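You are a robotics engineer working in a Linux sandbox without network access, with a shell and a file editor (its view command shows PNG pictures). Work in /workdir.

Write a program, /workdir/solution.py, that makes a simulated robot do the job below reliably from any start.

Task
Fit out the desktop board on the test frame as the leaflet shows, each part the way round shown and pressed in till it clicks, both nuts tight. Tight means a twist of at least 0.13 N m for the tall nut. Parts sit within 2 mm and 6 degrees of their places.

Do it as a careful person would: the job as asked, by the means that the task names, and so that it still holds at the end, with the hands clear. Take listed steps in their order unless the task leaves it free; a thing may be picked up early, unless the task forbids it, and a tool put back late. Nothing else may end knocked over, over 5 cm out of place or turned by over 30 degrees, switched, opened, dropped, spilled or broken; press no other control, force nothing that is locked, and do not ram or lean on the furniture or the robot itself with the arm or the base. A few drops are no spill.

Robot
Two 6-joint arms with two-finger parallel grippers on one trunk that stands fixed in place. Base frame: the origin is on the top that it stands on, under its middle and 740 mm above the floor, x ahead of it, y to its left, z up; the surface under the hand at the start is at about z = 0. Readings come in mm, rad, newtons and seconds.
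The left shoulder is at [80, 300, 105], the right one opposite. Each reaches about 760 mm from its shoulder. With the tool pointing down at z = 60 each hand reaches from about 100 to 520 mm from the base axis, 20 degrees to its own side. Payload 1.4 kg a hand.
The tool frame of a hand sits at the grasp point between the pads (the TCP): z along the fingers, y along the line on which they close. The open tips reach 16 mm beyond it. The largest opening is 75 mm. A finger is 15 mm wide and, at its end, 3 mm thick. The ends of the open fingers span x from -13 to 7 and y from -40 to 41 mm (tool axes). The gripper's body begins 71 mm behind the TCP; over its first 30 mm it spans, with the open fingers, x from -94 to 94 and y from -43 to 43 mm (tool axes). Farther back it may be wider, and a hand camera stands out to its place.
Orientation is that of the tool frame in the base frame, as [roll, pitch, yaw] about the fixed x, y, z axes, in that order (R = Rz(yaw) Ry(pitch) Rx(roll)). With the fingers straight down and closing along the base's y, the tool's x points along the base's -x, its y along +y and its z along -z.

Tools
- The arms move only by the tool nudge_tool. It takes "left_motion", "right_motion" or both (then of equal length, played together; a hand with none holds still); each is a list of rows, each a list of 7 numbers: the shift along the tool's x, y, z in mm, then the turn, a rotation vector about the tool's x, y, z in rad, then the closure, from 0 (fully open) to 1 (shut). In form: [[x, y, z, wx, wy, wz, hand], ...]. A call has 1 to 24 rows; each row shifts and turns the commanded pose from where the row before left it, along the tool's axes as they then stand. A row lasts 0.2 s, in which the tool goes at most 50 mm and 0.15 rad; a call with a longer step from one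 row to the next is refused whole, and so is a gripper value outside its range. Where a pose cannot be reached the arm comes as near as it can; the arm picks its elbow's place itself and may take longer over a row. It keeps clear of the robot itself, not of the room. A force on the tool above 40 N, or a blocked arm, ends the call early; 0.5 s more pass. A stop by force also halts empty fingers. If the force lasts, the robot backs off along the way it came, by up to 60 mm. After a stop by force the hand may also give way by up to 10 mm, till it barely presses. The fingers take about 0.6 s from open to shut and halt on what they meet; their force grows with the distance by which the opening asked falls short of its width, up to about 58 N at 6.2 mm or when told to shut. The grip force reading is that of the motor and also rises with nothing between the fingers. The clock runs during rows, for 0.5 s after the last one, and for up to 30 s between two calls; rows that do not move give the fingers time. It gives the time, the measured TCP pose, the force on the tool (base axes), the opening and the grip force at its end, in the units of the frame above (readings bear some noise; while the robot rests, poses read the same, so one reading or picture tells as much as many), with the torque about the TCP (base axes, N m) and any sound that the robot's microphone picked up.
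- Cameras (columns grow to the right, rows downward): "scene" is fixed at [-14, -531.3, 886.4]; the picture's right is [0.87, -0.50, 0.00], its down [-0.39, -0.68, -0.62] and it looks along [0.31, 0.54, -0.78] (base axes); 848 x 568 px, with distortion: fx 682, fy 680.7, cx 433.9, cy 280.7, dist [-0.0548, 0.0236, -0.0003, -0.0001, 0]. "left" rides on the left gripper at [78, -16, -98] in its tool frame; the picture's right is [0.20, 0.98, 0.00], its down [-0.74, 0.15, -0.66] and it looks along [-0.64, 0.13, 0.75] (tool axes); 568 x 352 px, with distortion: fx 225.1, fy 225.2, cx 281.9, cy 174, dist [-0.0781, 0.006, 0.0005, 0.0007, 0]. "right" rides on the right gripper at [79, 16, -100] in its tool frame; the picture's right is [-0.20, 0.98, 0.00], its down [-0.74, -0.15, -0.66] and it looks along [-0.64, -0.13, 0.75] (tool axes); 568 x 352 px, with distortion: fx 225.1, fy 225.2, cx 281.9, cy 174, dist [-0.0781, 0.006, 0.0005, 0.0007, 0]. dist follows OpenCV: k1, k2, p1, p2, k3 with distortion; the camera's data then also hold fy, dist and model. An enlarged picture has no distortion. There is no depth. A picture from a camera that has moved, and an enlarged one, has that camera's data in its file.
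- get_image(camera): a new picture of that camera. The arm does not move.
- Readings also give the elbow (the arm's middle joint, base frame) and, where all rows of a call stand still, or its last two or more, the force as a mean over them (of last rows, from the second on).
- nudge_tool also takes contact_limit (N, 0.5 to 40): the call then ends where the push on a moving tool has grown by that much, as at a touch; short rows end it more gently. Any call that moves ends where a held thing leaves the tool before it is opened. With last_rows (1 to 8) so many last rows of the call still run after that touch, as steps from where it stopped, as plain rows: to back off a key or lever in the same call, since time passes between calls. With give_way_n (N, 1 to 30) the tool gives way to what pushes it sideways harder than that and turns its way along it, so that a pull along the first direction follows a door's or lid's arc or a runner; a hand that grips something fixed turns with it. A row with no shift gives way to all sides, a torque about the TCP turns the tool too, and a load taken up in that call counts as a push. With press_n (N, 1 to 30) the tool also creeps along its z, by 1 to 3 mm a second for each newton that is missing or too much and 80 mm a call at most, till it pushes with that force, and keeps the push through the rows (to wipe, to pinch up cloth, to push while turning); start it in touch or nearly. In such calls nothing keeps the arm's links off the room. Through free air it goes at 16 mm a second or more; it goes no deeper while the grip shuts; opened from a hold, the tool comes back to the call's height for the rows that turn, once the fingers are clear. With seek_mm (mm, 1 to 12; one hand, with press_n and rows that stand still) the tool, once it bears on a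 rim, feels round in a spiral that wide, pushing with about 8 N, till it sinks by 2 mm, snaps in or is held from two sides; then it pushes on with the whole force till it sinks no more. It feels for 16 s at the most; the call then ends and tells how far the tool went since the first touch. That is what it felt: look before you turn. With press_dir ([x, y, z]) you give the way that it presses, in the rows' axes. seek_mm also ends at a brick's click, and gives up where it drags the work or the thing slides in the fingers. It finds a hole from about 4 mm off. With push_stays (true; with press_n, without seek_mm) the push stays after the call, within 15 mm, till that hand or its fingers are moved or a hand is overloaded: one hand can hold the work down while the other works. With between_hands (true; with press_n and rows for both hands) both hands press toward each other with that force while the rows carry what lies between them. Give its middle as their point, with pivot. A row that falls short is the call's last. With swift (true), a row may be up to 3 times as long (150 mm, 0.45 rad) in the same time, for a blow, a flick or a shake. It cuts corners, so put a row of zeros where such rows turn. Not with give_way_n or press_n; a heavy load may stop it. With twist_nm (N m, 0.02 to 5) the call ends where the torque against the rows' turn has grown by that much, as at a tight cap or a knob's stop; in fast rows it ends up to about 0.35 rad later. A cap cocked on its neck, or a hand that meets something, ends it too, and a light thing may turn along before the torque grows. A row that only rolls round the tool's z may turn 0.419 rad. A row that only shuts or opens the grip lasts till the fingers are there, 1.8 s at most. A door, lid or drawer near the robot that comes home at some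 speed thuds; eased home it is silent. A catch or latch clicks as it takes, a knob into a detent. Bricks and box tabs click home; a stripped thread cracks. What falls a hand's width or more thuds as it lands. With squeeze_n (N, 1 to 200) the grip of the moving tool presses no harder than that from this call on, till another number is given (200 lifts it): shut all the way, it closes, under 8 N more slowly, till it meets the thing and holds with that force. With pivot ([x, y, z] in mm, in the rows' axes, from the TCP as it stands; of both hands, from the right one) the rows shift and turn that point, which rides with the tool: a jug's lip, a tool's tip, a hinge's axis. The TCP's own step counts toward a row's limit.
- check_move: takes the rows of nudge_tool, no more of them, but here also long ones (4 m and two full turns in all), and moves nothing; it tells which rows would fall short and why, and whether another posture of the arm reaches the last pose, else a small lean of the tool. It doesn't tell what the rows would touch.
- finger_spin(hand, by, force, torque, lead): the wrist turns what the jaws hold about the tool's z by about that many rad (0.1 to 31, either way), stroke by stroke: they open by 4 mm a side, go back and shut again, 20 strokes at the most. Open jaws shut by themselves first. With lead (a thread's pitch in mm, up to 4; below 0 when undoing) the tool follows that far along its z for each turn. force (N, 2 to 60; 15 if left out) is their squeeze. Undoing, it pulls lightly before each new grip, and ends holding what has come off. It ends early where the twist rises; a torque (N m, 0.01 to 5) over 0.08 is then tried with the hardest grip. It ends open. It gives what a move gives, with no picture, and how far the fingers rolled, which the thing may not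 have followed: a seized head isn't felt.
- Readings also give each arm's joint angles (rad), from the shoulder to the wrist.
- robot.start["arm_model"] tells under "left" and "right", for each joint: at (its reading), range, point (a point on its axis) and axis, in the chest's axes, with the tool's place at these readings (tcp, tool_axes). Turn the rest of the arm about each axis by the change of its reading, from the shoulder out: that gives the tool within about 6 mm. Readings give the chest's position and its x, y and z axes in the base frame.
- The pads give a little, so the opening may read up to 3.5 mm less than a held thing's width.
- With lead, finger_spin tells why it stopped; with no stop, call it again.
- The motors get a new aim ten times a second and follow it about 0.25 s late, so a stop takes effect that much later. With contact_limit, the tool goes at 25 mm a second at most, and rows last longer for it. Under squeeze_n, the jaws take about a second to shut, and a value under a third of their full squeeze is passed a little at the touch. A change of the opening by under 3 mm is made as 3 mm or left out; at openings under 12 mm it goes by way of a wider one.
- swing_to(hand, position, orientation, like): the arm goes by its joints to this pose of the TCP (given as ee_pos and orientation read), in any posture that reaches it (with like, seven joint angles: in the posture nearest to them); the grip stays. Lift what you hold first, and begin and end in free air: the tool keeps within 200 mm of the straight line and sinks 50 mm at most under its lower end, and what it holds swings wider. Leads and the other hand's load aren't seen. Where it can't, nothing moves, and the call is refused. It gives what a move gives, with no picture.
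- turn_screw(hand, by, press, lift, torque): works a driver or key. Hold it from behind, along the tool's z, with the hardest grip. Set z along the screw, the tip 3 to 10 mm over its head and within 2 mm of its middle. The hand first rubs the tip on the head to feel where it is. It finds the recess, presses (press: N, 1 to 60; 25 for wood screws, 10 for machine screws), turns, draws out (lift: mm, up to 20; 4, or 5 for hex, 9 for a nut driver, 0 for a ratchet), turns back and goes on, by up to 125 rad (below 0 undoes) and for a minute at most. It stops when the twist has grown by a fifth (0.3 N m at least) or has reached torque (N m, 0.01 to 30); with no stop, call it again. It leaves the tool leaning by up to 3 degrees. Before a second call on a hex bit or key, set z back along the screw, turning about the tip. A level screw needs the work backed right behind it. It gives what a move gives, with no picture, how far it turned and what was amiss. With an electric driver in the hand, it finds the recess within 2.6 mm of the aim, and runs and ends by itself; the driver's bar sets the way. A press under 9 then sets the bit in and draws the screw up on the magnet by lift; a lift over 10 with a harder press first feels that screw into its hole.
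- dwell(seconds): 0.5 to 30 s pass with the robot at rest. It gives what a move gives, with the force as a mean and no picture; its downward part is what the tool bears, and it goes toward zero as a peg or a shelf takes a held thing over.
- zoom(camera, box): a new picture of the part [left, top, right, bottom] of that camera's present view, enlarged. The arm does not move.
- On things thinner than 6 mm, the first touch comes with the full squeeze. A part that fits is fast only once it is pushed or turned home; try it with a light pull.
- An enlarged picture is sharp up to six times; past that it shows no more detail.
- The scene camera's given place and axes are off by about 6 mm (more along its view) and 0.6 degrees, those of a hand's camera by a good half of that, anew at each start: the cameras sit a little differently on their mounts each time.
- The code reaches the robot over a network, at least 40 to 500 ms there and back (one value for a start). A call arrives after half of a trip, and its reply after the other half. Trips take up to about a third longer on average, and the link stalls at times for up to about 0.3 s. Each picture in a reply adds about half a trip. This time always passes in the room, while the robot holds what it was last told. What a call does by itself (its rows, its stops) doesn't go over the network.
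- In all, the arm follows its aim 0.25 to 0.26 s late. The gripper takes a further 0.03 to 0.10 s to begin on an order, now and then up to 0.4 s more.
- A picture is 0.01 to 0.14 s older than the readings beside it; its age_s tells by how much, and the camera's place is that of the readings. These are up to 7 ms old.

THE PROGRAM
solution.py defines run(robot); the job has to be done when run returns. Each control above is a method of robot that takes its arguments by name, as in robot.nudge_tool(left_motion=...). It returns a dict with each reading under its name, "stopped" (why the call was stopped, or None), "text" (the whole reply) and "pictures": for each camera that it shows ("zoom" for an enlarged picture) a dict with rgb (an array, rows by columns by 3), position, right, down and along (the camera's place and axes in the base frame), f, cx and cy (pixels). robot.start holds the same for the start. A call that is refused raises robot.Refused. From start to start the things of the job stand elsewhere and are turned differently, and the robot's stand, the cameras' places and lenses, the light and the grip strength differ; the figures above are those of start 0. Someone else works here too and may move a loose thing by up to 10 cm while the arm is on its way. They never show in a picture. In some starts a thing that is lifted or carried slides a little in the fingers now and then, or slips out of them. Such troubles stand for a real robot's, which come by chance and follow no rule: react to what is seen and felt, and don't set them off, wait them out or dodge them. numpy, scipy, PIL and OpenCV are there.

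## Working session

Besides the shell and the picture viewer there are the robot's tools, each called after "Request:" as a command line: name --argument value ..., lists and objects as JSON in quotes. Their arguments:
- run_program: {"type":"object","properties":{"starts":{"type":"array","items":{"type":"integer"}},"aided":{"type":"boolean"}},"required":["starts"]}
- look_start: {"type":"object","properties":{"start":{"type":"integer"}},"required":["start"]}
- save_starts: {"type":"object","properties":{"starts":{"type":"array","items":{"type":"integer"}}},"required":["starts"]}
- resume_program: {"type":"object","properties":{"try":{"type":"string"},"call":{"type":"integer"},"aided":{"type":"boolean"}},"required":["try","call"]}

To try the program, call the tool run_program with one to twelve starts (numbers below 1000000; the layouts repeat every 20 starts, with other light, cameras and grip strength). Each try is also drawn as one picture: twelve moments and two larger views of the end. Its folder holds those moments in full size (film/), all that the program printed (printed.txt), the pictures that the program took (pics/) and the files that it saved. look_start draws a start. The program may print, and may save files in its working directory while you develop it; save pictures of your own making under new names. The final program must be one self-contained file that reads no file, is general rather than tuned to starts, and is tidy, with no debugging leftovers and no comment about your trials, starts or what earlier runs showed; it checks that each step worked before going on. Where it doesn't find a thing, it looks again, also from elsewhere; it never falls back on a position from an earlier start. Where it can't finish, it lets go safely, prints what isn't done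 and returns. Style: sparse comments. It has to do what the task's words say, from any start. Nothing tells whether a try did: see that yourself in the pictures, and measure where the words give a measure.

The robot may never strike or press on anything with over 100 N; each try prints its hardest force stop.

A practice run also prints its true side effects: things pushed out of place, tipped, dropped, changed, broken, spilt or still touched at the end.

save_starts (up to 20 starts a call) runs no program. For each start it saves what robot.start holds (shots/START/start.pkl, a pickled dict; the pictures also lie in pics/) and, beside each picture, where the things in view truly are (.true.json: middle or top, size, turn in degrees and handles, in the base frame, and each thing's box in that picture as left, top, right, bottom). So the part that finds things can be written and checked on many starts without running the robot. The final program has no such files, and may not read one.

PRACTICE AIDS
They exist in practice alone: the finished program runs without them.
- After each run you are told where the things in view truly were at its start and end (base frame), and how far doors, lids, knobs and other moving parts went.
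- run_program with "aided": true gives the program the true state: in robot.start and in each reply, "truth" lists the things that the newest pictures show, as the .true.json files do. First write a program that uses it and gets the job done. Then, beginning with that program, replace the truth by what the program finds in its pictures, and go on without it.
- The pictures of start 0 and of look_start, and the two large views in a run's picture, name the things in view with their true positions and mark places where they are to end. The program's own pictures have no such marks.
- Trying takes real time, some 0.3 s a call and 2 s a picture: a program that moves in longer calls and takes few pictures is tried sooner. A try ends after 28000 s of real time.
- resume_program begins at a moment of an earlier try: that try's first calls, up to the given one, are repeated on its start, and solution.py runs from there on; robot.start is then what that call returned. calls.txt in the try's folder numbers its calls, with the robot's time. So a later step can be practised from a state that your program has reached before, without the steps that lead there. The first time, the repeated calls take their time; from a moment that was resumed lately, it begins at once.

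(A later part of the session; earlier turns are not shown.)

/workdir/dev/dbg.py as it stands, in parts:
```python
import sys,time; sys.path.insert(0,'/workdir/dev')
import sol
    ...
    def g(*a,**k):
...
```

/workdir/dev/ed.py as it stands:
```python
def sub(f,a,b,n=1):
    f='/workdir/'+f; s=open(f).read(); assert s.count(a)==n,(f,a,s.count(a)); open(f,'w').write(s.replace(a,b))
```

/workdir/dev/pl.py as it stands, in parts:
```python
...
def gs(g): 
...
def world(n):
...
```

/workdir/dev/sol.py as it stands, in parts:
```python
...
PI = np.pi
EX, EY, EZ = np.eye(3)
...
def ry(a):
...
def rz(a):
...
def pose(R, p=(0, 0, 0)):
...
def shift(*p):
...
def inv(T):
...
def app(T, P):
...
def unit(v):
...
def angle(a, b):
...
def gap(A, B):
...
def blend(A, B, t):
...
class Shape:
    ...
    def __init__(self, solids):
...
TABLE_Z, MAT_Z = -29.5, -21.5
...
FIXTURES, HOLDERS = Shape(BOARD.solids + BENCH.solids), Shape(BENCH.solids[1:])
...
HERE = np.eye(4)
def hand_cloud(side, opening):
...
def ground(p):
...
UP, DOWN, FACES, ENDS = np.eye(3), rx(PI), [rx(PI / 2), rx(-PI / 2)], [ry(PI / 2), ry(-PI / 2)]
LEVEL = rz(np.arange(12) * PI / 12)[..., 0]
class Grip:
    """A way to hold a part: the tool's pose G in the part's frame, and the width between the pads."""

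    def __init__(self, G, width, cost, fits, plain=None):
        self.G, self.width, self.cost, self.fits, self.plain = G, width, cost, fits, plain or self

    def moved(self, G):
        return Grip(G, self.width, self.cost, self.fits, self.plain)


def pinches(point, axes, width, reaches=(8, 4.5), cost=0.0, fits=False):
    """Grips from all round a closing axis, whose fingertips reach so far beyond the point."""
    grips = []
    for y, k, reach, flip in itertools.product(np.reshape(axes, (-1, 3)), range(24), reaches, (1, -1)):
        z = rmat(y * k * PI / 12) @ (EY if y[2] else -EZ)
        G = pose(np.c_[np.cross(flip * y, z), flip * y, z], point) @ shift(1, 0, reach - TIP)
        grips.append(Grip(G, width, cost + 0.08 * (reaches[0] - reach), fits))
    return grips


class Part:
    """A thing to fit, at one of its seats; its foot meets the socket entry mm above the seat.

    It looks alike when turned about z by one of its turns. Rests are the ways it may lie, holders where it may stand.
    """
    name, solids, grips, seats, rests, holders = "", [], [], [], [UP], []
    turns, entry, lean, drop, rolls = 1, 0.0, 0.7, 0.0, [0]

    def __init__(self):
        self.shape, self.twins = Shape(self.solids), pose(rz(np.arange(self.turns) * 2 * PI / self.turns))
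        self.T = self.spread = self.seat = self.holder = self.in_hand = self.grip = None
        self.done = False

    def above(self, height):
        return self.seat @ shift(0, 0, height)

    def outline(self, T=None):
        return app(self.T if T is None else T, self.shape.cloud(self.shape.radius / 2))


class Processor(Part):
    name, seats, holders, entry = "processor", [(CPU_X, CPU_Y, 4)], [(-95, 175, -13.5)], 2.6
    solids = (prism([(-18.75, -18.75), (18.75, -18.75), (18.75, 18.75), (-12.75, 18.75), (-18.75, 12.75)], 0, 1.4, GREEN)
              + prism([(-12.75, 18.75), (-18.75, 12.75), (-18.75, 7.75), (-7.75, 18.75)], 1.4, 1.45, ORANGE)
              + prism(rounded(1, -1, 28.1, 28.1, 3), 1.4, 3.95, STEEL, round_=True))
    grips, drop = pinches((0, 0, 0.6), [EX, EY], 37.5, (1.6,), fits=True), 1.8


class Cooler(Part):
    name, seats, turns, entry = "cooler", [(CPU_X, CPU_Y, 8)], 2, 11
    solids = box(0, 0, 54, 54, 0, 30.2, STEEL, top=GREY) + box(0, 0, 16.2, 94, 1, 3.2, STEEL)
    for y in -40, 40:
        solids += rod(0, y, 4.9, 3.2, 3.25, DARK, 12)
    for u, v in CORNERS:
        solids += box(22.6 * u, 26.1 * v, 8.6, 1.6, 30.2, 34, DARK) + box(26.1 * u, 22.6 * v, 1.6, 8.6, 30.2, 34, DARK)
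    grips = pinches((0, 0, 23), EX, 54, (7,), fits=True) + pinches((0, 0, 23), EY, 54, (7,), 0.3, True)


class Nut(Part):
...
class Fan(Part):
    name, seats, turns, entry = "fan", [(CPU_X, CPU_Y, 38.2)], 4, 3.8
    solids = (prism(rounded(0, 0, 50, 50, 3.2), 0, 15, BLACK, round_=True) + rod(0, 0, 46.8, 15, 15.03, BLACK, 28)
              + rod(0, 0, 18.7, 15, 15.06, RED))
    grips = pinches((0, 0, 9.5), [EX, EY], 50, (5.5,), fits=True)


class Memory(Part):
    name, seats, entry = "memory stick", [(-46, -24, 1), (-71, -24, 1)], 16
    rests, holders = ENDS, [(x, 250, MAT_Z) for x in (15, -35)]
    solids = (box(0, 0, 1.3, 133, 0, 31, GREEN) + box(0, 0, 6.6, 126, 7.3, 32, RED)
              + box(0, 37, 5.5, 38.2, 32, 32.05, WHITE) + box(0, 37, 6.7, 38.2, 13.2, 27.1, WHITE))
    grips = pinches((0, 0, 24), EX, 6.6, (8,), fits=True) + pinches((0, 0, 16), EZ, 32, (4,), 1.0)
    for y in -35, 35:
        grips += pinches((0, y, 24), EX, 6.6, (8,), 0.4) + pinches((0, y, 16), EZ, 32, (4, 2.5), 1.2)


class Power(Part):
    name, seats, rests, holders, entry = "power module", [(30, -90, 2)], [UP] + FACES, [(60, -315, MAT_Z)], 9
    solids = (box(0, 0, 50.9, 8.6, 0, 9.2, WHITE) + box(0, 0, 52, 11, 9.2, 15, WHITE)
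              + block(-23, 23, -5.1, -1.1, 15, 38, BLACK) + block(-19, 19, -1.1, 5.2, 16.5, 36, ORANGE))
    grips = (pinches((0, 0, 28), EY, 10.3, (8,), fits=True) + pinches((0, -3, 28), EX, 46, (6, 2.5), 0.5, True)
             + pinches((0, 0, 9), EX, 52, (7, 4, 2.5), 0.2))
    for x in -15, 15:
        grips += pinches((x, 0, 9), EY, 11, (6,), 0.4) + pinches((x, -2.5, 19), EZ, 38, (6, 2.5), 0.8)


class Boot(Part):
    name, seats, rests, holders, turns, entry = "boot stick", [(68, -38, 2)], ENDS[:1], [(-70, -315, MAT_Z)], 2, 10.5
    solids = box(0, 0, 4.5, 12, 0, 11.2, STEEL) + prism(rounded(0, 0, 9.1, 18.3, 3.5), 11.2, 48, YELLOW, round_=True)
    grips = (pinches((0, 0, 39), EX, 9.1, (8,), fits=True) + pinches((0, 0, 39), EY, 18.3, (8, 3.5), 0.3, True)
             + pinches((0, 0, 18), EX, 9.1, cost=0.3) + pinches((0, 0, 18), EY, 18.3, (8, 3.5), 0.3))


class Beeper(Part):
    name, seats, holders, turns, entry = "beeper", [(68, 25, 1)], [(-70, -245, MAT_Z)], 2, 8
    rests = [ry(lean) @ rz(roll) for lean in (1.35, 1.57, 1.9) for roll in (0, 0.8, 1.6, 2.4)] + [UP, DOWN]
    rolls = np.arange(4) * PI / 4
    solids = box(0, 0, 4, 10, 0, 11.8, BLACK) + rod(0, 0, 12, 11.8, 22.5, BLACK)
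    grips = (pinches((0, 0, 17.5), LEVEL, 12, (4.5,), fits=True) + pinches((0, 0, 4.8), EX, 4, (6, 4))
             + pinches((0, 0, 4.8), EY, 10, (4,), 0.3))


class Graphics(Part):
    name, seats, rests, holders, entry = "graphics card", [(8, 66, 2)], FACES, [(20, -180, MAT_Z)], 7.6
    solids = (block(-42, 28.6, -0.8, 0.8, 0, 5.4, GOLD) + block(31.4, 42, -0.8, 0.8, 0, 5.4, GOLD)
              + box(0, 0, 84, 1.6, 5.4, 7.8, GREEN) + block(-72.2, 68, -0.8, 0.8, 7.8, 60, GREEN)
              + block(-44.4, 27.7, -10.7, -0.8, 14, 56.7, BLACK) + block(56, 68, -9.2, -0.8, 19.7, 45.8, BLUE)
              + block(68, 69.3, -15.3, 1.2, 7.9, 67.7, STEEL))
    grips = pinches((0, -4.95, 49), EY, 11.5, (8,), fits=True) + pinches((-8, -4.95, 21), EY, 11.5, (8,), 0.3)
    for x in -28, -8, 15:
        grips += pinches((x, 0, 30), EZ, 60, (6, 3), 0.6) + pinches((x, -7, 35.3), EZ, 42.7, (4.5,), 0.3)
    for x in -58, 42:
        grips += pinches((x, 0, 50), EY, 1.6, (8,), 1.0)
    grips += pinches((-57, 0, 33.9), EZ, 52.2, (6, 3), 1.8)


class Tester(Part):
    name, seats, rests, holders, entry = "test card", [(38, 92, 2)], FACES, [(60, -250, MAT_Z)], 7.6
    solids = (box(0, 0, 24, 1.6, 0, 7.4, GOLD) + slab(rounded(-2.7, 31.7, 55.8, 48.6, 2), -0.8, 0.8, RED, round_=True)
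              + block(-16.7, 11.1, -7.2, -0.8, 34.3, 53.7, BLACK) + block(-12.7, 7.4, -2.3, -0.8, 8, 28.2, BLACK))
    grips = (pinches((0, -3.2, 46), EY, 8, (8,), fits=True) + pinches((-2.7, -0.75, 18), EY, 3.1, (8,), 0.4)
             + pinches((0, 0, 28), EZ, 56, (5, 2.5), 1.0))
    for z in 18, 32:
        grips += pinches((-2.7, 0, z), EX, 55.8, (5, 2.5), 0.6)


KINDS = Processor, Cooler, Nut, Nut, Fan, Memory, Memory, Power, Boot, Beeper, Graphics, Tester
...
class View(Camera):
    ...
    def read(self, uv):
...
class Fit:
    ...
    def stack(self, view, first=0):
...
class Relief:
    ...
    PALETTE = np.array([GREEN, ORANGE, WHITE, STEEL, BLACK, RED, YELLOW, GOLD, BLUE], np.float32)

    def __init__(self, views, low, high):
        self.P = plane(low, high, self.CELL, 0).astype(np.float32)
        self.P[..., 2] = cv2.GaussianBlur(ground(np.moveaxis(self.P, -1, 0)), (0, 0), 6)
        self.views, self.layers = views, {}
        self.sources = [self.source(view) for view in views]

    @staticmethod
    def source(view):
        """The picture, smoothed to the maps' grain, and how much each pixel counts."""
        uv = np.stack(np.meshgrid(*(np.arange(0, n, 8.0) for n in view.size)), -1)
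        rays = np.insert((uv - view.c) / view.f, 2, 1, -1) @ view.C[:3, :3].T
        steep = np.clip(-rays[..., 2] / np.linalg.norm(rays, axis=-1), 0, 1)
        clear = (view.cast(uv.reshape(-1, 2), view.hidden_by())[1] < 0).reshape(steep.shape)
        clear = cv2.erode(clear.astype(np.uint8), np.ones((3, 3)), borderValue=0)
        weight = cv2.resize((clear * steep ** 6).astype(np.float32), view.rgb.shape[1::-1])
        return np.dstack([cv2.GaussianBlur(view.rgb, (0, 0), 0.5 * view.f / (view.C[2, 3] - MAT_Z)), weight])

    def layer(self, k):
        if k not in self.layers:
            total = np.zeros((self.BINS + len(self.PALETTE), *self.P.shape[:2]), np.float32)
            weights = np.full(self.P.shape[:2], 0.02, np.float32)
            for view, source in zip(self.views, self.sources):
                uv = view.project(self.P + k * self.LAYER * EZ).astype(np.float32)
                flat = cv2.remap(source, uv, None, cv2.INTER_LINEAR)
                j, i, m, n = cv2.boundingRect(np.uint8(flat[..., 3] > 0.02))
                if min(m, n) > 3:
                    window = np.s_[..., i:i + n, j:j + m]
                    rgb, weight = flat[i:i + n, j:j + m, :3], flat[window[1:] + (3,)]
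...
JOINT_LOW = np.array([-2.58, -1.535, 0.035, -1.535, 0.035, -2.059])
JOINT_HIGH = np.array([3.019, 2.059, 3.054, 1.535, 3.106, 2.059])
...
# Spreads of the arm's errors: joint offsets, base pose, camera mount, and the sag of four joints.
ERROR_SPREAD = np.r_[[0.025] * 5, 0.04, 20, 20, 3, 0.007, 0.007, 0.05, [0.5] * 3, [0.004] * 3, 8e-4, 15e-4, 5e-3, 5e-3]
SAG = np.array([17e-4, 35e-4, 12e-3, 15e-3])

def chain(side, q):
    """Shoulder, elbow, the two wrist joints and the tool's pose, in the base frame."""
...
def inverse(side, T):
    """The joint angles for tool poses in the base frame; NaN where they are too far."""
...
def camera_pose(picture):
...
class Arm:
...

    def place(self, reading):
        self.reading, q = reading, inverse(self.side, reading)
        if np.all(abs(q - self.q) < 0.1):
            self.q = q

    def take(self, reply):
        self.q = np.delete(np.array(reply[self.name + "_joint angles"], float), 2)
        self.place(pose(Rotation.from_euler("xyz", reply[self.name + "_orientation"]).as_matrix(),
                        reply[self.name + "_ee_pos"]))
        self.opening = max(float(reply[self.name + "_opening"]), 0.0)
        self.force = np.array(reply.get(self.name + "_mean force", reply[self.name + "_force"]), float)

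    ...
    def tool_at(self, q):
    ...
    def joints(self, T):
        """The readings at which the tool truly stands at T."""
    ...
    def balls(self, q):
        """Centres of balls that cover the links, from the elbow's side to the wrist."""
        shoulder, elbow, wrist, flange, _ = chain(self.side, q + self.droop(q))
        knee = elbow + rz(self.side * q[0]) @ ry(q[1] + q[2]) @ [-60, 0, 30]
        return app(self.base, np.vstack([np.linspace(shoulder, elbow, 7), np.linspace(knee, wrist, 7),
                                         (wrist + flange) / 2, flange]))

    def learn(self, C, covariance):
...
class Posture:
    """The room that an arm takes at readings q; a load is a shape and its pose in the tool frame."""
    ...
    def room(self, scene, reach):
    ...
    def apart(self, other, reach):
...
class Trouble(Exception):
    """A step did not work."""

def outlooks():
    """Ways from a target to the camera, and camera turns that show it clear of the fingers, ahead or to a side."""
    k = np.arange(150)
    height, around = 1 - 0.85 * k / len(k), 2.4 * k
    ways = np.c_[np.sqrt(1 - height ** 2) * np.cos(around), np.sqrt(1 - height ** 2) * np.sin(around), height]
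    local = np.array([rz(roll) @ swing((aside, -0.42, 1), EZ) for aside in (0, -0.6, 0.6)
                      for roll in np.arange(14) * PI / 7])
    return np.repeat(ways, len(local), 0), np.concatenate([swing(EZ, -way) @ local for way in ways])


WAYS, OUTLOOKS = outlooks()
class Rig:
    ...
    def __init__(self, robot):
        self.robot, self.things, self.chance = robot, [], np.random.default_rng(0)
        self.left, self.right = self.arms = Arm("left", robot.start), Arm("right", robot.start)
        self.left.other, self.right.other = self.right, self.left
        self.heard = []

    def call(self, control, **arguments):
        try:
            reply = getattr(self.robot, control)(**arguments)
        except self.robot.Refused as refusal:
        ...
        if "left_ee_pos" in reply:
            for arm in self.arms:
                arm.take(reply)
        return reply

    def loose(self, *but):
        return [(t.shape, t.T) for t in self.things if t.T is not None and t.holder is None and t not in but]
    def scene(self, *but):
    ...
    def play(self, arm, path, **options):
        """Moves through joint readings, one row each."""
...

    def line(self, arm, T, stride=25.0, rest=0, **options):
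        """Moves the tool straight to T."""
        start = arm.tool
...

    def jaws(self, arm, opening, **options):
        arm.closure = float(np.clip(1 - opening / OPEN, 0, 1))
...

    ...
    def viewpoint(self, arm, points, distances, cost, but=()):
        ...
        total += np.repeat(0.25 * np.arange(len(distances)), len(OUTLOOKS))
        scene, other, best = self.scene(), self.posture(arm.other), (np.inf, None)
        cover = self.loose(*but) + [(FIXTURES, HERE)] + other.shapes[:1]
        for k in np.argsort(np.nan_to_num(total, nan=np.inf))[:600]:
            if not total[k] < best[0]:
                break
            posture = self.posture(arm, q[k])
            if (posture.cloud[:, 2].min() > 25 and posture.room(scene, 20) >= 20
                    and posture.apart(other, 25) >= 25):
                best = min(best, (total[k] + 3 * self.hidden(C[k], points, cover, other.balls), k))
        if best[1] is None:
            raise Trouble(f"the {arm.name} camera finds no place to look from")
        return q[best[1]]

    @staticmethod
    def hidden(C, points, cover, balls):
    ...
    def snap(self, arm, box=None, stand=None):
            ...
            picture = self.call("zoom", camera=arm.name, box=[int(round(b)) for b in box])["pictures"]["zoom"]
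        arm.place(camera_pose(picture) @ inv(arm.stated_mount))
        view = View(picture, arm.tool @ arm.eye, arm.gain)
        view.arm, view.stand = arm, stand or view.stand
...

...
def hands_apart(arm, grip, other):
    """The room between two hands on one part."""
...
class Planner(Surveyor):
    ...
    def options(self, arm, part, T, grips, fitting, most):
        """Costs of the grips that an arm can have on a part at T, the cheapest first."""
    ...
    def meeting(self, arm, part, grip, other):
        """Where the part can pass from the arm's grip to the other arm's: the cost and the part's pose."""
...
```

```bash
cd /workdir; cp dev/sol.py dev/sol_011.py; cat > /tmp/e1.py <<'E'
import sys; sys.path.insert(0,'/workdir/dev')
from ed import sub
# arm
sub('src/f_arm.py','''ERROR_SPREAD = np.r_[[0.025] * 5, 0.04, 20, 20, 3, 0.007, 0.007, 0.05, [0.5] * 3, [0.004] * 3, 8e-4, 15e-4, 5e-3, 5e-3]
SAG = np.array([17e-4, 35e-4, 12e-3, 15e-3])''','''ERROR_SPREAD = np.r_[[0.025] * 5, 0.04, 20, 20, 4, 0.008, 0.012, 0.05, [0.5] * 3, [0.004] * 3, 8e-4, 12e-4, 4e-3, 5e-3]
SAG = np.array([10e-4, 18e-4, 7e-3, 12e-3])''')
sub('src/f_arm.py','''    def place(self, reading):
        self.reading, q = reading, inverse(self.side, reading)
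        if np.all(abs(q - self.q) < 0.1):
            self.q = q

    def take(self, reply):
        self.q = np.delete(np.array(reply[self.name + "_joint angles"], float), 2)
        self.place(pose(Rotation.from_euler("xyz", reply[self.name + "_orientation"]).as_matrix(),
                        reply[self.name + "_ee_pos"]))
''','''    def take(self, reply):
        self.reading = pose(Rotation.from_euler("xyz", reply[self.name + "_orientation"]).as_matrix(),
                            reply[self.name + "_ee_pos"])
        fine, coarse = inverse(self.side, self.reading), np.delete(np.array(reply[self.name + "_joint angles"], float), 2)
        self.q = fine if np.all(abs(fine - coarse) < 0.1) else coarse
''')
sub('src/f_arm.py','''        knee = elbow + rz(self.side * q[0]) @ ry(q[1] + q[2]) @ [-60, 0, 30]
        return app(self.base, np.vstack([np.linspace(shoulder, elbow, 7), np.linspace(knee, wrist, 7),
                                         (wrist + flange) / 2, flange]))
''','''        knee = elbow + rz(self.side * q[..., 0]) @ ry(q[..., 1] + q[..., 2]) @ [-60, 0, 30]
        centres = [*np.linspace(shoulder, elbow, 7), *np.linspace(knee, wrist, 7), (wrist + flange) / 2, flange]
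        return app(self.base, np.stack(centres, -2))
''')
# rig
sub('src/g_rig.py','''        arm.place(camera_pose(picture) @ inv(arm.stated_mount))
''','')
sub('src/g_rig.py','''        self.heard = []
''','''        self.clicks = 0
''')
sub('src/g_rig.py','''                arm.take(reply)
        return reply
''','''                arm.take(reply)
        self.clicks += any(sound in str(reply.get("heard")) for sound in ("snap", "click"))
        return reply
''')
s=open('/workdir/src/g_rig.py').read()
a=s.index('    def line('); b=s.index('    def jaws(')
s=s[:a]+'''    def follow(self, arm, poses, **options):
        path = arm.joints(np.array(poses))
        if not np.all((path > JOINT_LOW) & (path < JOINT_HIGH)):
            raise Trouble(f"the {arm.name} arm cannot go straight there")
        return self.play(arm, path, **options)

    def line(self, arm, T, stride=25.0, **options):
        return self.follow(arm, straight(arm.tool, T, stride), **options)

    def descend(self, arm, T):
        """Comes down on T from above, so that the joints' friction leaves the same lag each time."""
        top = shift(0, 0, 8) @ T
        return self.follow(arm, [*straight(arm.tool, top, 6), top, *straight(top, T, 1.5)])

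    def press(self, arm, force, rows, **options):
        """Creeps straight down till the hand pushes with a force; the push stays."""
        lower = chain(arm.side, arm.joints(shift(0, 0, -5) @ arm.tool))[-1]
        return self.call("nudge_tool", **{arm.name + "_motion": [[0, 0, 0, 0, 0, 0, arm.closure]] * rows}, press_n=force,
                         press_dir=unit(app(inv(arm.reading), lower[:3, 3])).tolist(), **options)

'''+s[b:]
s=s.replace('''def outlooks():''','''def straight(A, B, stride):
    distance, turn = gap(A, B)
    n = int(max(distance / stride, turn / 0.12)) + 1
    return [blend(A, B, (k + 1) / n) for k in range(n)]


def outlooks():''')
a=s.index('        scene, other, best = self.scene(), self.posture(arm.other), (np.inf, None)'); b=s.index('        if best[1] is None:\n            raise Trouble(f"the {arm.name} camera')
s=s[:a]+'''        scene, other, best = self.scene(), self.posture(arm.other), (np.inf, None)
        cover, unseen = self.loose(*but) + [(FIXTURES, HERE)] + other.shapes[:1], {}
        order = np.argsort(np.nan_to_num(total, nan=np.inf, posinf=np.inf))[:min(np.isfinite(total).sum(), 4000)]
        for k in order[self.roughly_free(arm, q[order], other)][:700]:
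            if total[k] >= best[0]:
                break
            place = k // (len(OUTLOOKS) // (len(WAYS) // TURNS)) if False else k // TURNS
            if place not in unseen:
                unseen[place] = 3 * self.hidden(C[k], points, cover, other.balls)
            if total[k] + unseen[place] < best[0]:
                posture = self.posture(arm, q[k])
                if posture.cloud[:, 2].min() > 25 and posture.room(scene, 18) >= 18 and posture.apart(other, 18) >= 18:
                    best = total[k] + unseen[place], k
'''.replace("k // (len(OUTLOOKS) // (len(WAYS) // TURNS)) if False else k // TURNS","tuple(C[k, :3, 3])")+s[b:]
s=s.replace('''    @staticmethod
    def hidden(''','''    @staticmethod
    def roughly_free(arm, q, other):
        """A quick test of many postures against the bench and the other arm."""
        tools, cloud = arm.tool_at(q), hand_cloud(arm.side, arm.opening)
        corners = cloud[np.unique(np.argmax(cloud @ Rotation.random(60, 0).apply(EZ).T, 0))]
        corners = corners @ np.swapaxes(tools[:, :3, :3], 1, 2) + tools[:, None, :3, 3]
        free, hand, links = corners[..., 2].min(1) > 25, cKDTree(other.cloud), cKDTree(other.balls)
        for P, size in (corners, 0), (arm.balls(q)[:, 6:], Posture.LINK + 5):
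            for tree, least in (hand, size + 23), (links, size + Posture.LINK + 23):
                free &= tree.query(P, distance_upper_bound=least)[0].min(1) >= least
        return free

    @staticmethod
    def hidden(''')
open('/workdir/src/g_rig.py','w').write(s)
# parts
sub('src/c_parts.py','''    def __init__(self, G, width, cost, fits, plain=None):
        self.G, self.width, self.cost, self.fits, self.plain = G, width, cost, fits, plain or self

    def moved(self, G):
        return Grip(G, self.width, self.cost, self.fits, self.plain)


def pinches(point, axes, width, reaches=(8, 4.5), cost=0.0, fits=False):''','''    def __init__(self, G, width, cost, fits, least, plain=None):
        self.G, self.width, self.cost, self.fits, self.least, self.plain = G, width, cost, fits, least, plain or self

    def moved(self, G):
        return Grip(G, self.width, self.cost, self.fits, self.least, self.plain)


def pinches(point, axes, width, reaches=(8, 4.5), cost=0.0, fits=False, least=None):''')
sub('src/c_parts.py','cost + 0.08 * (reaches[0] - reach), fits))','cost + 0.08 * (reaches[0] - reach), fits, least or width))')
sub('src/c_parts.py','''    grips = (pinches((0, 0, 17.5), LEVEL, 12, (4.5,), fits=True) + pinches((0, 0, 4.8), EX, 4, (6, 4))
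             + pinches((0, 0, 4.8), EY, 10, (4,), 0.3))''','''    grips = (pinches((0, 0, 17.5), LEVEL, 12, (4.5,), fits=True)
             + pinches((0, 0, 4.3), LEVEL, 10.8, (4, 2.5), 0.2, least=4))''')
sub('src/c_parts.py','''    turns, entry, lean, drop, rolls = 1, 0.0, 0.7, 0.0, [0]
''','''    turns, entry, lean, drop, rolls, spots = 1, 0.0, 0.7, 0.0, [0], []
''')
sub('src/c_parts.py','''        self.done = False
''','''        self.sole = self.shape.V[self.shape.V[:, 2] < 0.1] * (self.turns < 8)
        self.guesses, self.done = [], False
''')
sub('src/c_parts.py','''    def outline(self, T=None):''','''    def offset(self):
        """How far the foot is beside its seat and above it, and how much the part leans."""
        T = max((inv(self.seat) @ self.T @ twin for twin in self.twins), key=lambda T: T[0, 0])
        miss = app(T, self.sole) - self.sole
        return np.hypot(miss[:, 0], miss[:, 1]).max(), miss[:, 2].max(), angle(T[:3, 2], EZ)

    def outline(self, T=None):''')
sub('src/c_parts.py','''    grips, drop = pinches((0, 0, 0.6), [EX, EY], 37.5, (1.6,), fits=True), 1.8
''','''    grips, drop, spots = pinches((0, 0, 0.6), [EX, EY], 37.5, (1.6,), fits=True), 1.8, [(0, 0, 4)]
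''')
sub('src/c_parts.py','''pinches((0, 0, 23), EY, 54, (7,), 0.3, True)
''','''pinches((0, 0, 23), EY, 54, (7,), 0.3, True)
    spots = [(0, 0, 30.2)]
''')
sub('src/c_parts.py','''    grips = pinches((0, 0, 9.5), [EX, EY], 50, (5.5,), fits=True)
''','''    grips, spots = pinches((0, 0, 9.5), [EX, EY], 50, (5.5,), fits=True), [(0, 0, 15)]
''')
sub('src/c_parts.py','''[(-46, -24, 1), (-71, -24, 1)], 16
    rests, holders = ENDS, [(x, 250, MAT_Z) for x in (15, -35)]
''','''[(-46, -24, 1.5), (-71, -24, 1.5)], 15.6
    rests, holders, spots = ENDS, [(x, 250, MAT_Z) for x in (15, -35)], [(0, -50, 32), (0, 50, 32)]
''')
sub('src/c_parts.py','''    for x in -15, 15:
        grips += pinches((x, 0, 9), EY''','''    spots = [(-12, -2, 38), (12, -2, 38)]
    for x in -15, 15:
        grips += pinches((x, 0, 9), EY''')
sub('src/c_parts.py','''pinches((0, 0, 18), EY, 18.3, (8, 3.5), 0.3))
''','''pinches((0, 0, 18), EY, 18.3, (8, 3.5), 0.3))
    spots = [(0, 0, 48)]
''')
sub('src/c_parts.py','''    rolls = np.arange(4) * PI / 4
''','''    rolls, spots = np.arange(4) * PI / 4, [(0, 0, 22.5)]
''')
sub('src/c_parts.py','''    grips += pinches((-57, 0, 33.9), EZ, 52.2, (6, 3), 1.8)
''','''    grips += pinches((-57, 0, 33.9), EZ, 52.2, (6, 3), 1.8)
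    spots = [(-28, 0, 60), (28, 0, 60)]
''')
sub('src/c_parts.py','''    for z in 18, 32:
''','''    spots = [(0, 0, 56)]
    for z in 18, 32:
''')
E
python3 /tmp/e1.py; python3 dev/build.py; python3 - <<'E'
import sys; sys.path.insert(0,'dev')
from dbg import *
for K in KINDS: p=K(); print(p.name,len(p.grips),len(p.sole))
E
(time python3 dev/pl.py 0 1 2 3 4 5 6 7 8 9 > /tmp/p1.txt 2>&1) 2>&1 | grep real & (python3 dev/pl.py 10 11 12 13 14 15 16 17 18 19 > /tmp/p2.txt 2>&1); wait; cat /tmp/p1.txt /tmp/p2.txt
```

```text
processor 96 5
cooler 96 4
nut 3456 32
nut 3456 32
fan 96 16
memory stick 384 4
memory stick 384 4
power module 576 4
boot stick 336 4
beeper 1728 4
graphics card 720 8
test card 384 4
real	1m44.356s
0 14s pro l0.6/0 coo l0.3/15 nut lr3.4/0 nut lr4.0/0 fan l0.5/15 mem l0.4/0 mem l0.2/0 pow rl4.2/30 boo r0.4/15 bee rl2.7/15 gra rl3.3/15 tes r1.8/30
1 21s pro r0.0/0 coo l1.4/30 nut lr2.5/0 nut lr3.1/0 fan l3.1/30 mem l1.2/15 mem lr4.6/30 pow rlr4.9/0 boo r0.1/0 bee rl5.1/30 gra lr2.6/15 tes r0.4/15
2 22s pro r0.0/0 coo l1.4/30 nut lr2.7/0 nut lr3.4/0 fan l1.8/30 mem lr4.6/30 mem l1.6/15 pow rlr5.1/0 boo r0.2/0 bee rlr5.2/0 gra rlr4.7/15 tes r0.4/15
3 9s pro l0.0/0 coo l0.2/0 nut lrl4.5/0 nut NONE fan l0.4/0 mem l0.1/0 mem l0.1/0 pow rl2.6/15 boo r1.5/30 bee rl3.1/0 gra rl2.5/0 tes NONE
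4 15s pro r0.2/0 coo l0.4/15 nut lr3.2/0 nut lr2.5/0 fan l0.6/15 mem l1.1/15 mem lr4.7/30 pow rl4.4/30 boo r0.1/0 bee rl4.0/15 gra rl2.5/15 tes r0.4/15
5 9s pro l0.1/0 coo l0.3/0 nut lrl5.2/0 nut NONE fan l0.7/15 mem l0.3/0 mem l0.2/0 pow rl2.9/15 boo r1.0/15 bee lr4.6/15 gra rl3.0/0 tes NONE
6 12s pro r0.0/0 coo l1.4/30 nut lr4.4/0 nut NONE fan l2.1/30 mem lr4.6/30 mem lr4.6/30 pow rlr4.9/0 boo r0.2/0 bee rlr6.1/0 gra rl3.9/15 tes r0.4/15
Traceback (most recent call last):
  File "/workdir/dev/pl.py", line 13, in <module>
    r=world(int(n)); out=[]; t0=time.time()
  File "/workdir/dev/pl.py", line 8, in world
    for p,T in zip(r.things,pickle.load(open(f'/workdir/dev/det/{n}.pkl','rb'))): p.T=T
                                        ~~~~^^^^^^^^^^^^^^^^^^^^^^^^^^^^^^^^^^
FileNotFoundError: [Errno 2] No such file or directory: '/workdir/dev/det/7.pkl'
10 17s pro rlr4.5/0 coo l0.3/15 nut lr3.2/0 nut lrl5.1/0 fan l0.5/15 mem l0.6/0 mem l0.4/0 pow rl4.2/30 boo r0.5/15 bee rl3.8/15 gra rl3.1/0 tes r1.8/30
11 12s pro r0.1/0 coo l1.4/30 nut NONE nut lr3.4/0 fan lrl5.2/30 mem l2.9/30 mem lr4.7/30 pow rlr5.0/0 boo r0.4/15 bee rl4.3/30 gra rl5.5/15 tes rl3.2/15
12 14s pro rlr4.2/0 coo l0.5/15 nut lr3.3/0 nut lr3.5/0 fan l0.9/15 mem l0.6/15 mem l0.6/15 pow rl4.7/30 boo r0.4/15 bee lr2.7/15 gra rl2.5/15 tes r1.1/15
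13 12s pro r0.2/0 coo l1.4/30 nut lr3.0/0 nut lr2.7/0 fan l3.0/30 mem l1.0/15 mem l1.6/15 pow rlr5.1/0 boo r0.3/0 bee rl4.1/30 gra rl2.7/15 tes r0.6/15
14 11s pro r0.0/0 coo l1.4/30 nut NONE nut lr4.9/0 fan l2.0/30 mem l1.0/15 mem l1.4/15 pow rlr4.9/0 boo r0.2/0 bee rl4.8/30 gra rl2.5/15 tes r0.4/15
15 10s pro l0.3/0 coo l0.3/15 nut lr4.2/0 nut lrl4.6/0 fan l1.7/30 mem l0.2/0 mem l0.1/0 pow rl4.1/30 boo r0.6/15 bee NONE gra rl4.2/0 tes r1.9/30
16 13s pro r0.5/0 coo l0.3/15 nut NONE nut lr3.8/0 fan l0.5/15 mem l0.7/15 mem l0.7/0 pow rl4.3/15 boo r0.2/0 bee NONE gra rl2.7/15 tes r0.5/15
17 13s pro r0.4/0 coo l0.3/15 nut lr2.5/0 nut lrl4.7/0 fan lrl4.5/15 mem l0.6/15 mem l1.3/0 pow rl4.3/15 boo r0.1/0 bee rl3.9/0 gra rl4.5/0 tes r0.5/15
18 13s pro l0.5/0 coo l0.4/15 nut rlr4.9/0 nut lr3.6/0 fan l0.5/15 mem l0.5/0 mem l0.1/0 pow rl4.1/30 boo r0.4/15 bee NONE gra NONE tes r1.8/30
19 9s pro rlr4.2/0 coo l0.4/15 nut NONE nut lr4.8/0 fan l0.6/15 mem l0.6/0 mem l0.3/0 pow r0.4/15 boo r0.4/15 bee NONE gra lr3.9/15 tes r1.8/30
```

```bash
cd /workdir; cat > dev/pl2.py <<'E'
import sys; sys.path.insert(0,'/workdir/dev')
from pl import *
for a in sys.argv[1:]:
    n,k=map(int,a.split(':')); r=world(n)
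    for p in r.things[:k]: p.T=p.seat
    p=r.things[k]; b=app(inv(r.left.base),app(p.T,p.shape.centre))
    print(n,p.name,'base',b.round(),'z',p.T[:3,2].round(2),'low',(app(p.T,p.shape.V)[:,2].min()-ground(p.T[:3,3])).round(1),'board',inv(r.left.base)[:2,3].round(),end=' ')
    for arm in r.arms:
        e=r.options(arm,p,p.above(p.drop),[g for g in p.grips if g.fits],True,48); s=r.options(arm,p,p.T,p.grips,False,120)
        print(arm.name[0],'starts',len(s),s and round(s[0][0],1),'ends',len(e),e and round(e[0][0],1),end='; ')
    print()
E
python3 dev/pl2.py 3:3 5:3 6:3 11:2 14:2 16:2 19:2 3:11 5:11 15:9 16:9 18:9 19:9 18:10; python3 dev/det.py 7 9 2>&1 | tail -3
```

```text
3 nut base [195. 249.   4.] z [-0.   -0.99  0.11] low -0.8 board [356. 103.] l starts 2 1.4 ends 34 0.1; r starts 0 [] ends 0 []; 
5 nut base [199. 226.   8.] z [-0.55  0.83 -0.07] low -7.7 board [351.  52.] l starts 0 [] ends 32 0.1; r starts 0 [] ends 0 []; 
6 nut base [231. 274.   6.] z [ 0.04  1.   -0.08] low -8.2 board [ 349. -107.] l starts 15 0.3 ends 0 []; r starts 0 [] ends 32 0.1; 
11 nut base [198. -58.   7.] z [ 0.41 -0.88  0.24] low -2.8 board [ 352. -105.] l starts 0 [] ends 0 []; r starts 0 [] ends 32 0.2; 
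14 nut base [448. 280.   7.] z [-0.56 -0.8   0.2 ] low 3.7 board [349. -96.] l starts 4 0.5 ends 0 []; r starts 0 [] ends 32 0.1; 
16 nut base [118. 253.   8.] z [-0.05 -0.99  0.12] low 0.4 board [300. -51.] l starts 4 1.2 ends 0 []; r starts 0 [] ends 32 0.1; 
19 nut base [275. 394.   4.] z [0.85 0.51 0.09] low 1.3 board [353.  -3.] l starts 22 0.2 ends 0 []; r starts 0 [] ends 32 0.1; 
3 test card base [ 411. -148.   29.] z [-0.   -0.07  1.  ] low -1.1 board [356. 103.] l starts 0 [] ends 3 0.3; r starts 38 0.1 ends 0 []; 
5 test card base [ 409. -198.   26.] z [-0.   -0.07  1.  ] low -1.5 board [351.  52.] l starts 0 [] ends 3 0.3; r starts 50 0.0 ends 0 []; 
15 beeper base [ 259. -139.   12.] z [ 0.77 -0.64  0.05] low -0.9 board [342.   5.] l starts 0 [] ends 38 0.1; r starts 0 [] ends 16 0.6; 
16 beeper base [139. -22.   7.] z [-0.51  0.86 -0.01] low 0.7 board [300. -51.] l starts 0 [] ends 35 0.2; r starts 0 [] ends 46 0.1; 
18 beeper base [ 461. -178.    7.] z [-0.66  0.75  0.01] low 0.1 board [348.   6.] l starts 0 [] ends 35 0.2; r starts 1 1.0 ends 21 0.4; 
19 beeper base [ 233. -213.   19.] z [ 0.05 -0.05 -1.  ] low 0.3 board [353.  -3.] l starts 0 [] ends 32 0.3; r starts 0 [] ends 23 0.4; 
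18 graphics card base [ 196. -302.   10.] z [ 0.94 -0.34  0.07] low -1.5 board [348.   6.] l starts 0 [] ends 3 0.3; r starts 0 [] ends 2 1.0; 
7 28s cool! 0.33/0.28(d30 t8/0 e0.45 c0.54) memo! 0.39/0.28(d17 t128/0 e0.63 c0.37) nut! 0.41/0.39(d537 t92/85 e0.64 c0.41) nut! 0.39/0.38(d224 t6/85 e0.52 c0.57) proc! 0.44/0.23(d30 t3/0 e0.60 c0.54) beep! 0.40/0.39(d3 t4/90 e0.62 c0.42)
9 28s nut 0.70/0.69 nut 0.69/0.43 beep 0.62/0.42
```

```bash
cd /workdir; cat > dev/pl3.py <<'E'
import sys; sys.path.insert(0,'/workdir/dev')
from pl import *
for a in sys.argv[1:]:
    n,k=map(int,a.split(':')); r=world(n)
    for p in r.things[:k]: p.T=p.seat
    p=r.things[k]; print('==',a)
    for arm in r.arms:
        s=r.options(arm,p,p.T,p.grips,False,120)
        e=r.options(arm.other,p,p.above(p.drop),[g for g in p.grips if g.fits],True,48//p.turns); e=[(c,g.moved(S@g.G)) for c,g in e for S in p.twins]
        if s and e:
          for c,g in s[:8]:
            rooms=np.array([hands_apart(arm,g,h) for _,h in e]); ok=np.flatnonzero(rooms>=1.5)
            print(arm.name[0],f'{c:.1f}',gs(g),'x',g.G[:3,0].round(1),'best room',rooms.max().round(1),len(ok),[round(r.meeting(arm,p,g,e[i][1])[0],1) for i in ok[:6]])
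E
python3 dev/pl3.py 19:2 6:3 14:2 16:2 3:11
```

```text
== 19:2
l 0.2 tip[4 1 38] z[1. 0.3 0 ] w17.5 x [ 0.  0. -1.] best room -3.1 0 []
l 0.3 tip[4 1 37] z[0.9 0.3 -0.3] w17.5 x [-0.2 -0.1 -1. ] best room -3.6 0 []
l 0.3 tip[4 2 38] z[0.9 0.5 0 ] w17.5 x [ 0.  0. -1.] best room -3.1 0 []
l 0.3 tip[4 2 37] z[0.8 0.5 -0.3] w17.5 x [-0.2 -0.1 -1. ] best room -3.6 0 []
l 0.4 tip[7 2 36] z[0.9 0.3 -0.3] w17.5 x [-0.2 -0.1 -1. ] best room -4.3 0 []
l 0.4 tip[7 2 38] z[1. 0.3 0 ] w17.5 x [ 0.  0. -1.] best room -3.8 0 []
l 0.5 tip[4 1 39] z[0.9 0.2 0.3] w17.5 x [ 0.3  0.1 -1. ] best room -3.0 0 []
l 0.6 tip[4 2 39] z[0.8 0.5 0.3] w17.5 x [ 0.2  0.1 -1. ] best room -3.0 0 []
== 6:3
l 0.3 tip[4 0 38] z[1. -0. 0.] w17.5 x [ 0. -0. -1.] best room -3.1 0 []
l 0.3 tip[4 0 38] z[1. -0. 0.] w17.5 x [-0.  0.  1.] best room -1.5 0 []
l 0.3 tip[4 0 39] z[1. -0.  0.3] w17.5 x [-0.3  0.   1. ] best room -1.5 0 []
l 0.4 tip[4 0 39] z[1. -0.  0.3] w17.5 x [ 0.3 -0.  -1. ] best room -3.0 0 []
l 0.5 tip[4 0 37] z[1. -0. -0.3] w17.5 x [-0.3  0.  -1. ] best room -3.6 0 []
l 0.5 tip[4 1 38] z[1. 0.3 0 ] w17.5 x [ 0.  0. -1.] best room -3.1 0 []
l 0.6 tip[4 1 38] z[1. 0.3 0 ] w17.5 x [-0. -0.  1.] best room -1.5 0 []
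l 0.7 tip[4 1 39] z[0.9 0.2 0.3] w17.5 x [-0.3 -0.1  1. ] best room -1.5 0 []
== 14:2
l 0.5 tip[4 0 37] z[1. -0. -0.3] w17.5 x [ 0.3 -0.   1. ] best room -3.2 0 []
l 0.7 tip[4 0 37] z[1. -0. -0.3] w17.5 x [-0.3  0.  -1. ] best room -3.6 0 []
l 1.6 tip[4 -1 37] z[0.9 -0.3 -0.3] w17.5 x [-0.2  0.1 -1. ] best room -3.6 0 []
l 1.6 tip[4 -1 36] z[0.8 -0.2 -0.5] w17.5 x [ 0.5 -0.1  0.9] best room -3.5 0 []
== 16:2
l 1.2 tip[4 1 37] z[0.9 0.3 -0.3] w17.5 x [-0.2 -0.1 -1. ] best room -3.6 0 []
l 1.5 tip[4 1 38] z[1. 0.3 0 ] w17.5 x [ 0.  0. -1.] best room -3.1 0 []
l 1.8 tip[4 1 36] z[0.8 0.2 -0.5] w17.5 x [-0.5 -0.1 -0.9] best room -9.3 0 []
l 1.9 tip[4 1 37] z[0.9 0.3 -0.3] w17.5 x [0.2 0.1 1. ] best room -3.2 0 []
== 3:11
r 0.1 tip[0 -3 38] z[0. 0 -1.] w8 x [-1.  0.  0.] best room -1.0 0 []
r 0.1 tip[2 -3 38] z[0.3 0 -1. ] w8 x [-1.   0.  -0.3] best room -1.0 0 []
r 0.3 tip[4 -3 39] z[0.5 0 -0.9] w8 x [-0.9  0.  -0.5] best room -1.0 0 []
r 0.6 tip[-3 0 13] z[0. 0 -1.] w55.8 x [ 0. -1.  0.] best room -1.0 0 []
r 0.6 tip[-3 0 27] z[0. 0 -1.] w55.8 x [ 0. -1.  0.] best room -1.0 0 []
r 0.6 tip[6 -3 40] z[0.7 0 -0.7] w8 x [-0.7  0.  -0.7] best room -1.0 0 []
r 0.7 tip[-3 -1 13] z[0. -0.3 -1. ] w55.8 x [ 0.  -1.   0.3] best room -1.0 0 []
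r 0.7 tip[-3 1 13] z[0.  0.3 -1. ] w55.8 x [ 0.  -1.  -0.3] best room -1.0 0 []
```

```bash
cd /workdir; cat dev/ortho.py; python3 dev/ortho.py 11 15 16 18 19 8; python3 -c "
import cv2; print(cv2.imread('/tmp/a.png').shape)"
```

```text
import sys; sys.path.insert(0,'/workdir/dev')
from det import *
def ortho(n,cell=1.25,low=(-260,-450),high=(150,450),z=-16):
    V,L,R=survey(n); P=plane(low,high,cell,z); W=np.zeros(P.shape,np.float32); w=1e-6
    for v in V:
        s=Relief.source(v); s[...,:3]=v.rgb
        f=cv2.remap(s,v.project(P).astype(np.float32),None,1); k=f[...,3:]**3; W+=f[...,:3]*k; w=w+k
    im=np.ascontiguousarray(np.uint8(np.clip(W/w,0,1)[...,::-1]*255))
    for m,x,th in truth(n):
        if 'nut' in m or 'beeper' in m: cv2.circle(im,tuple(np.int32((x[:2]-low)[::-1]/cell)),22,(0,0,255),1)
    return np.ascontiguousarray(im[::-1,::-1])
if __name__=='__main__':
    N=[int(a) for a in sys.argv[1:]]; mont([ortho(n) for n in N],'/tmp/a.png',2,1,N)
(984, 1440, 3)
```

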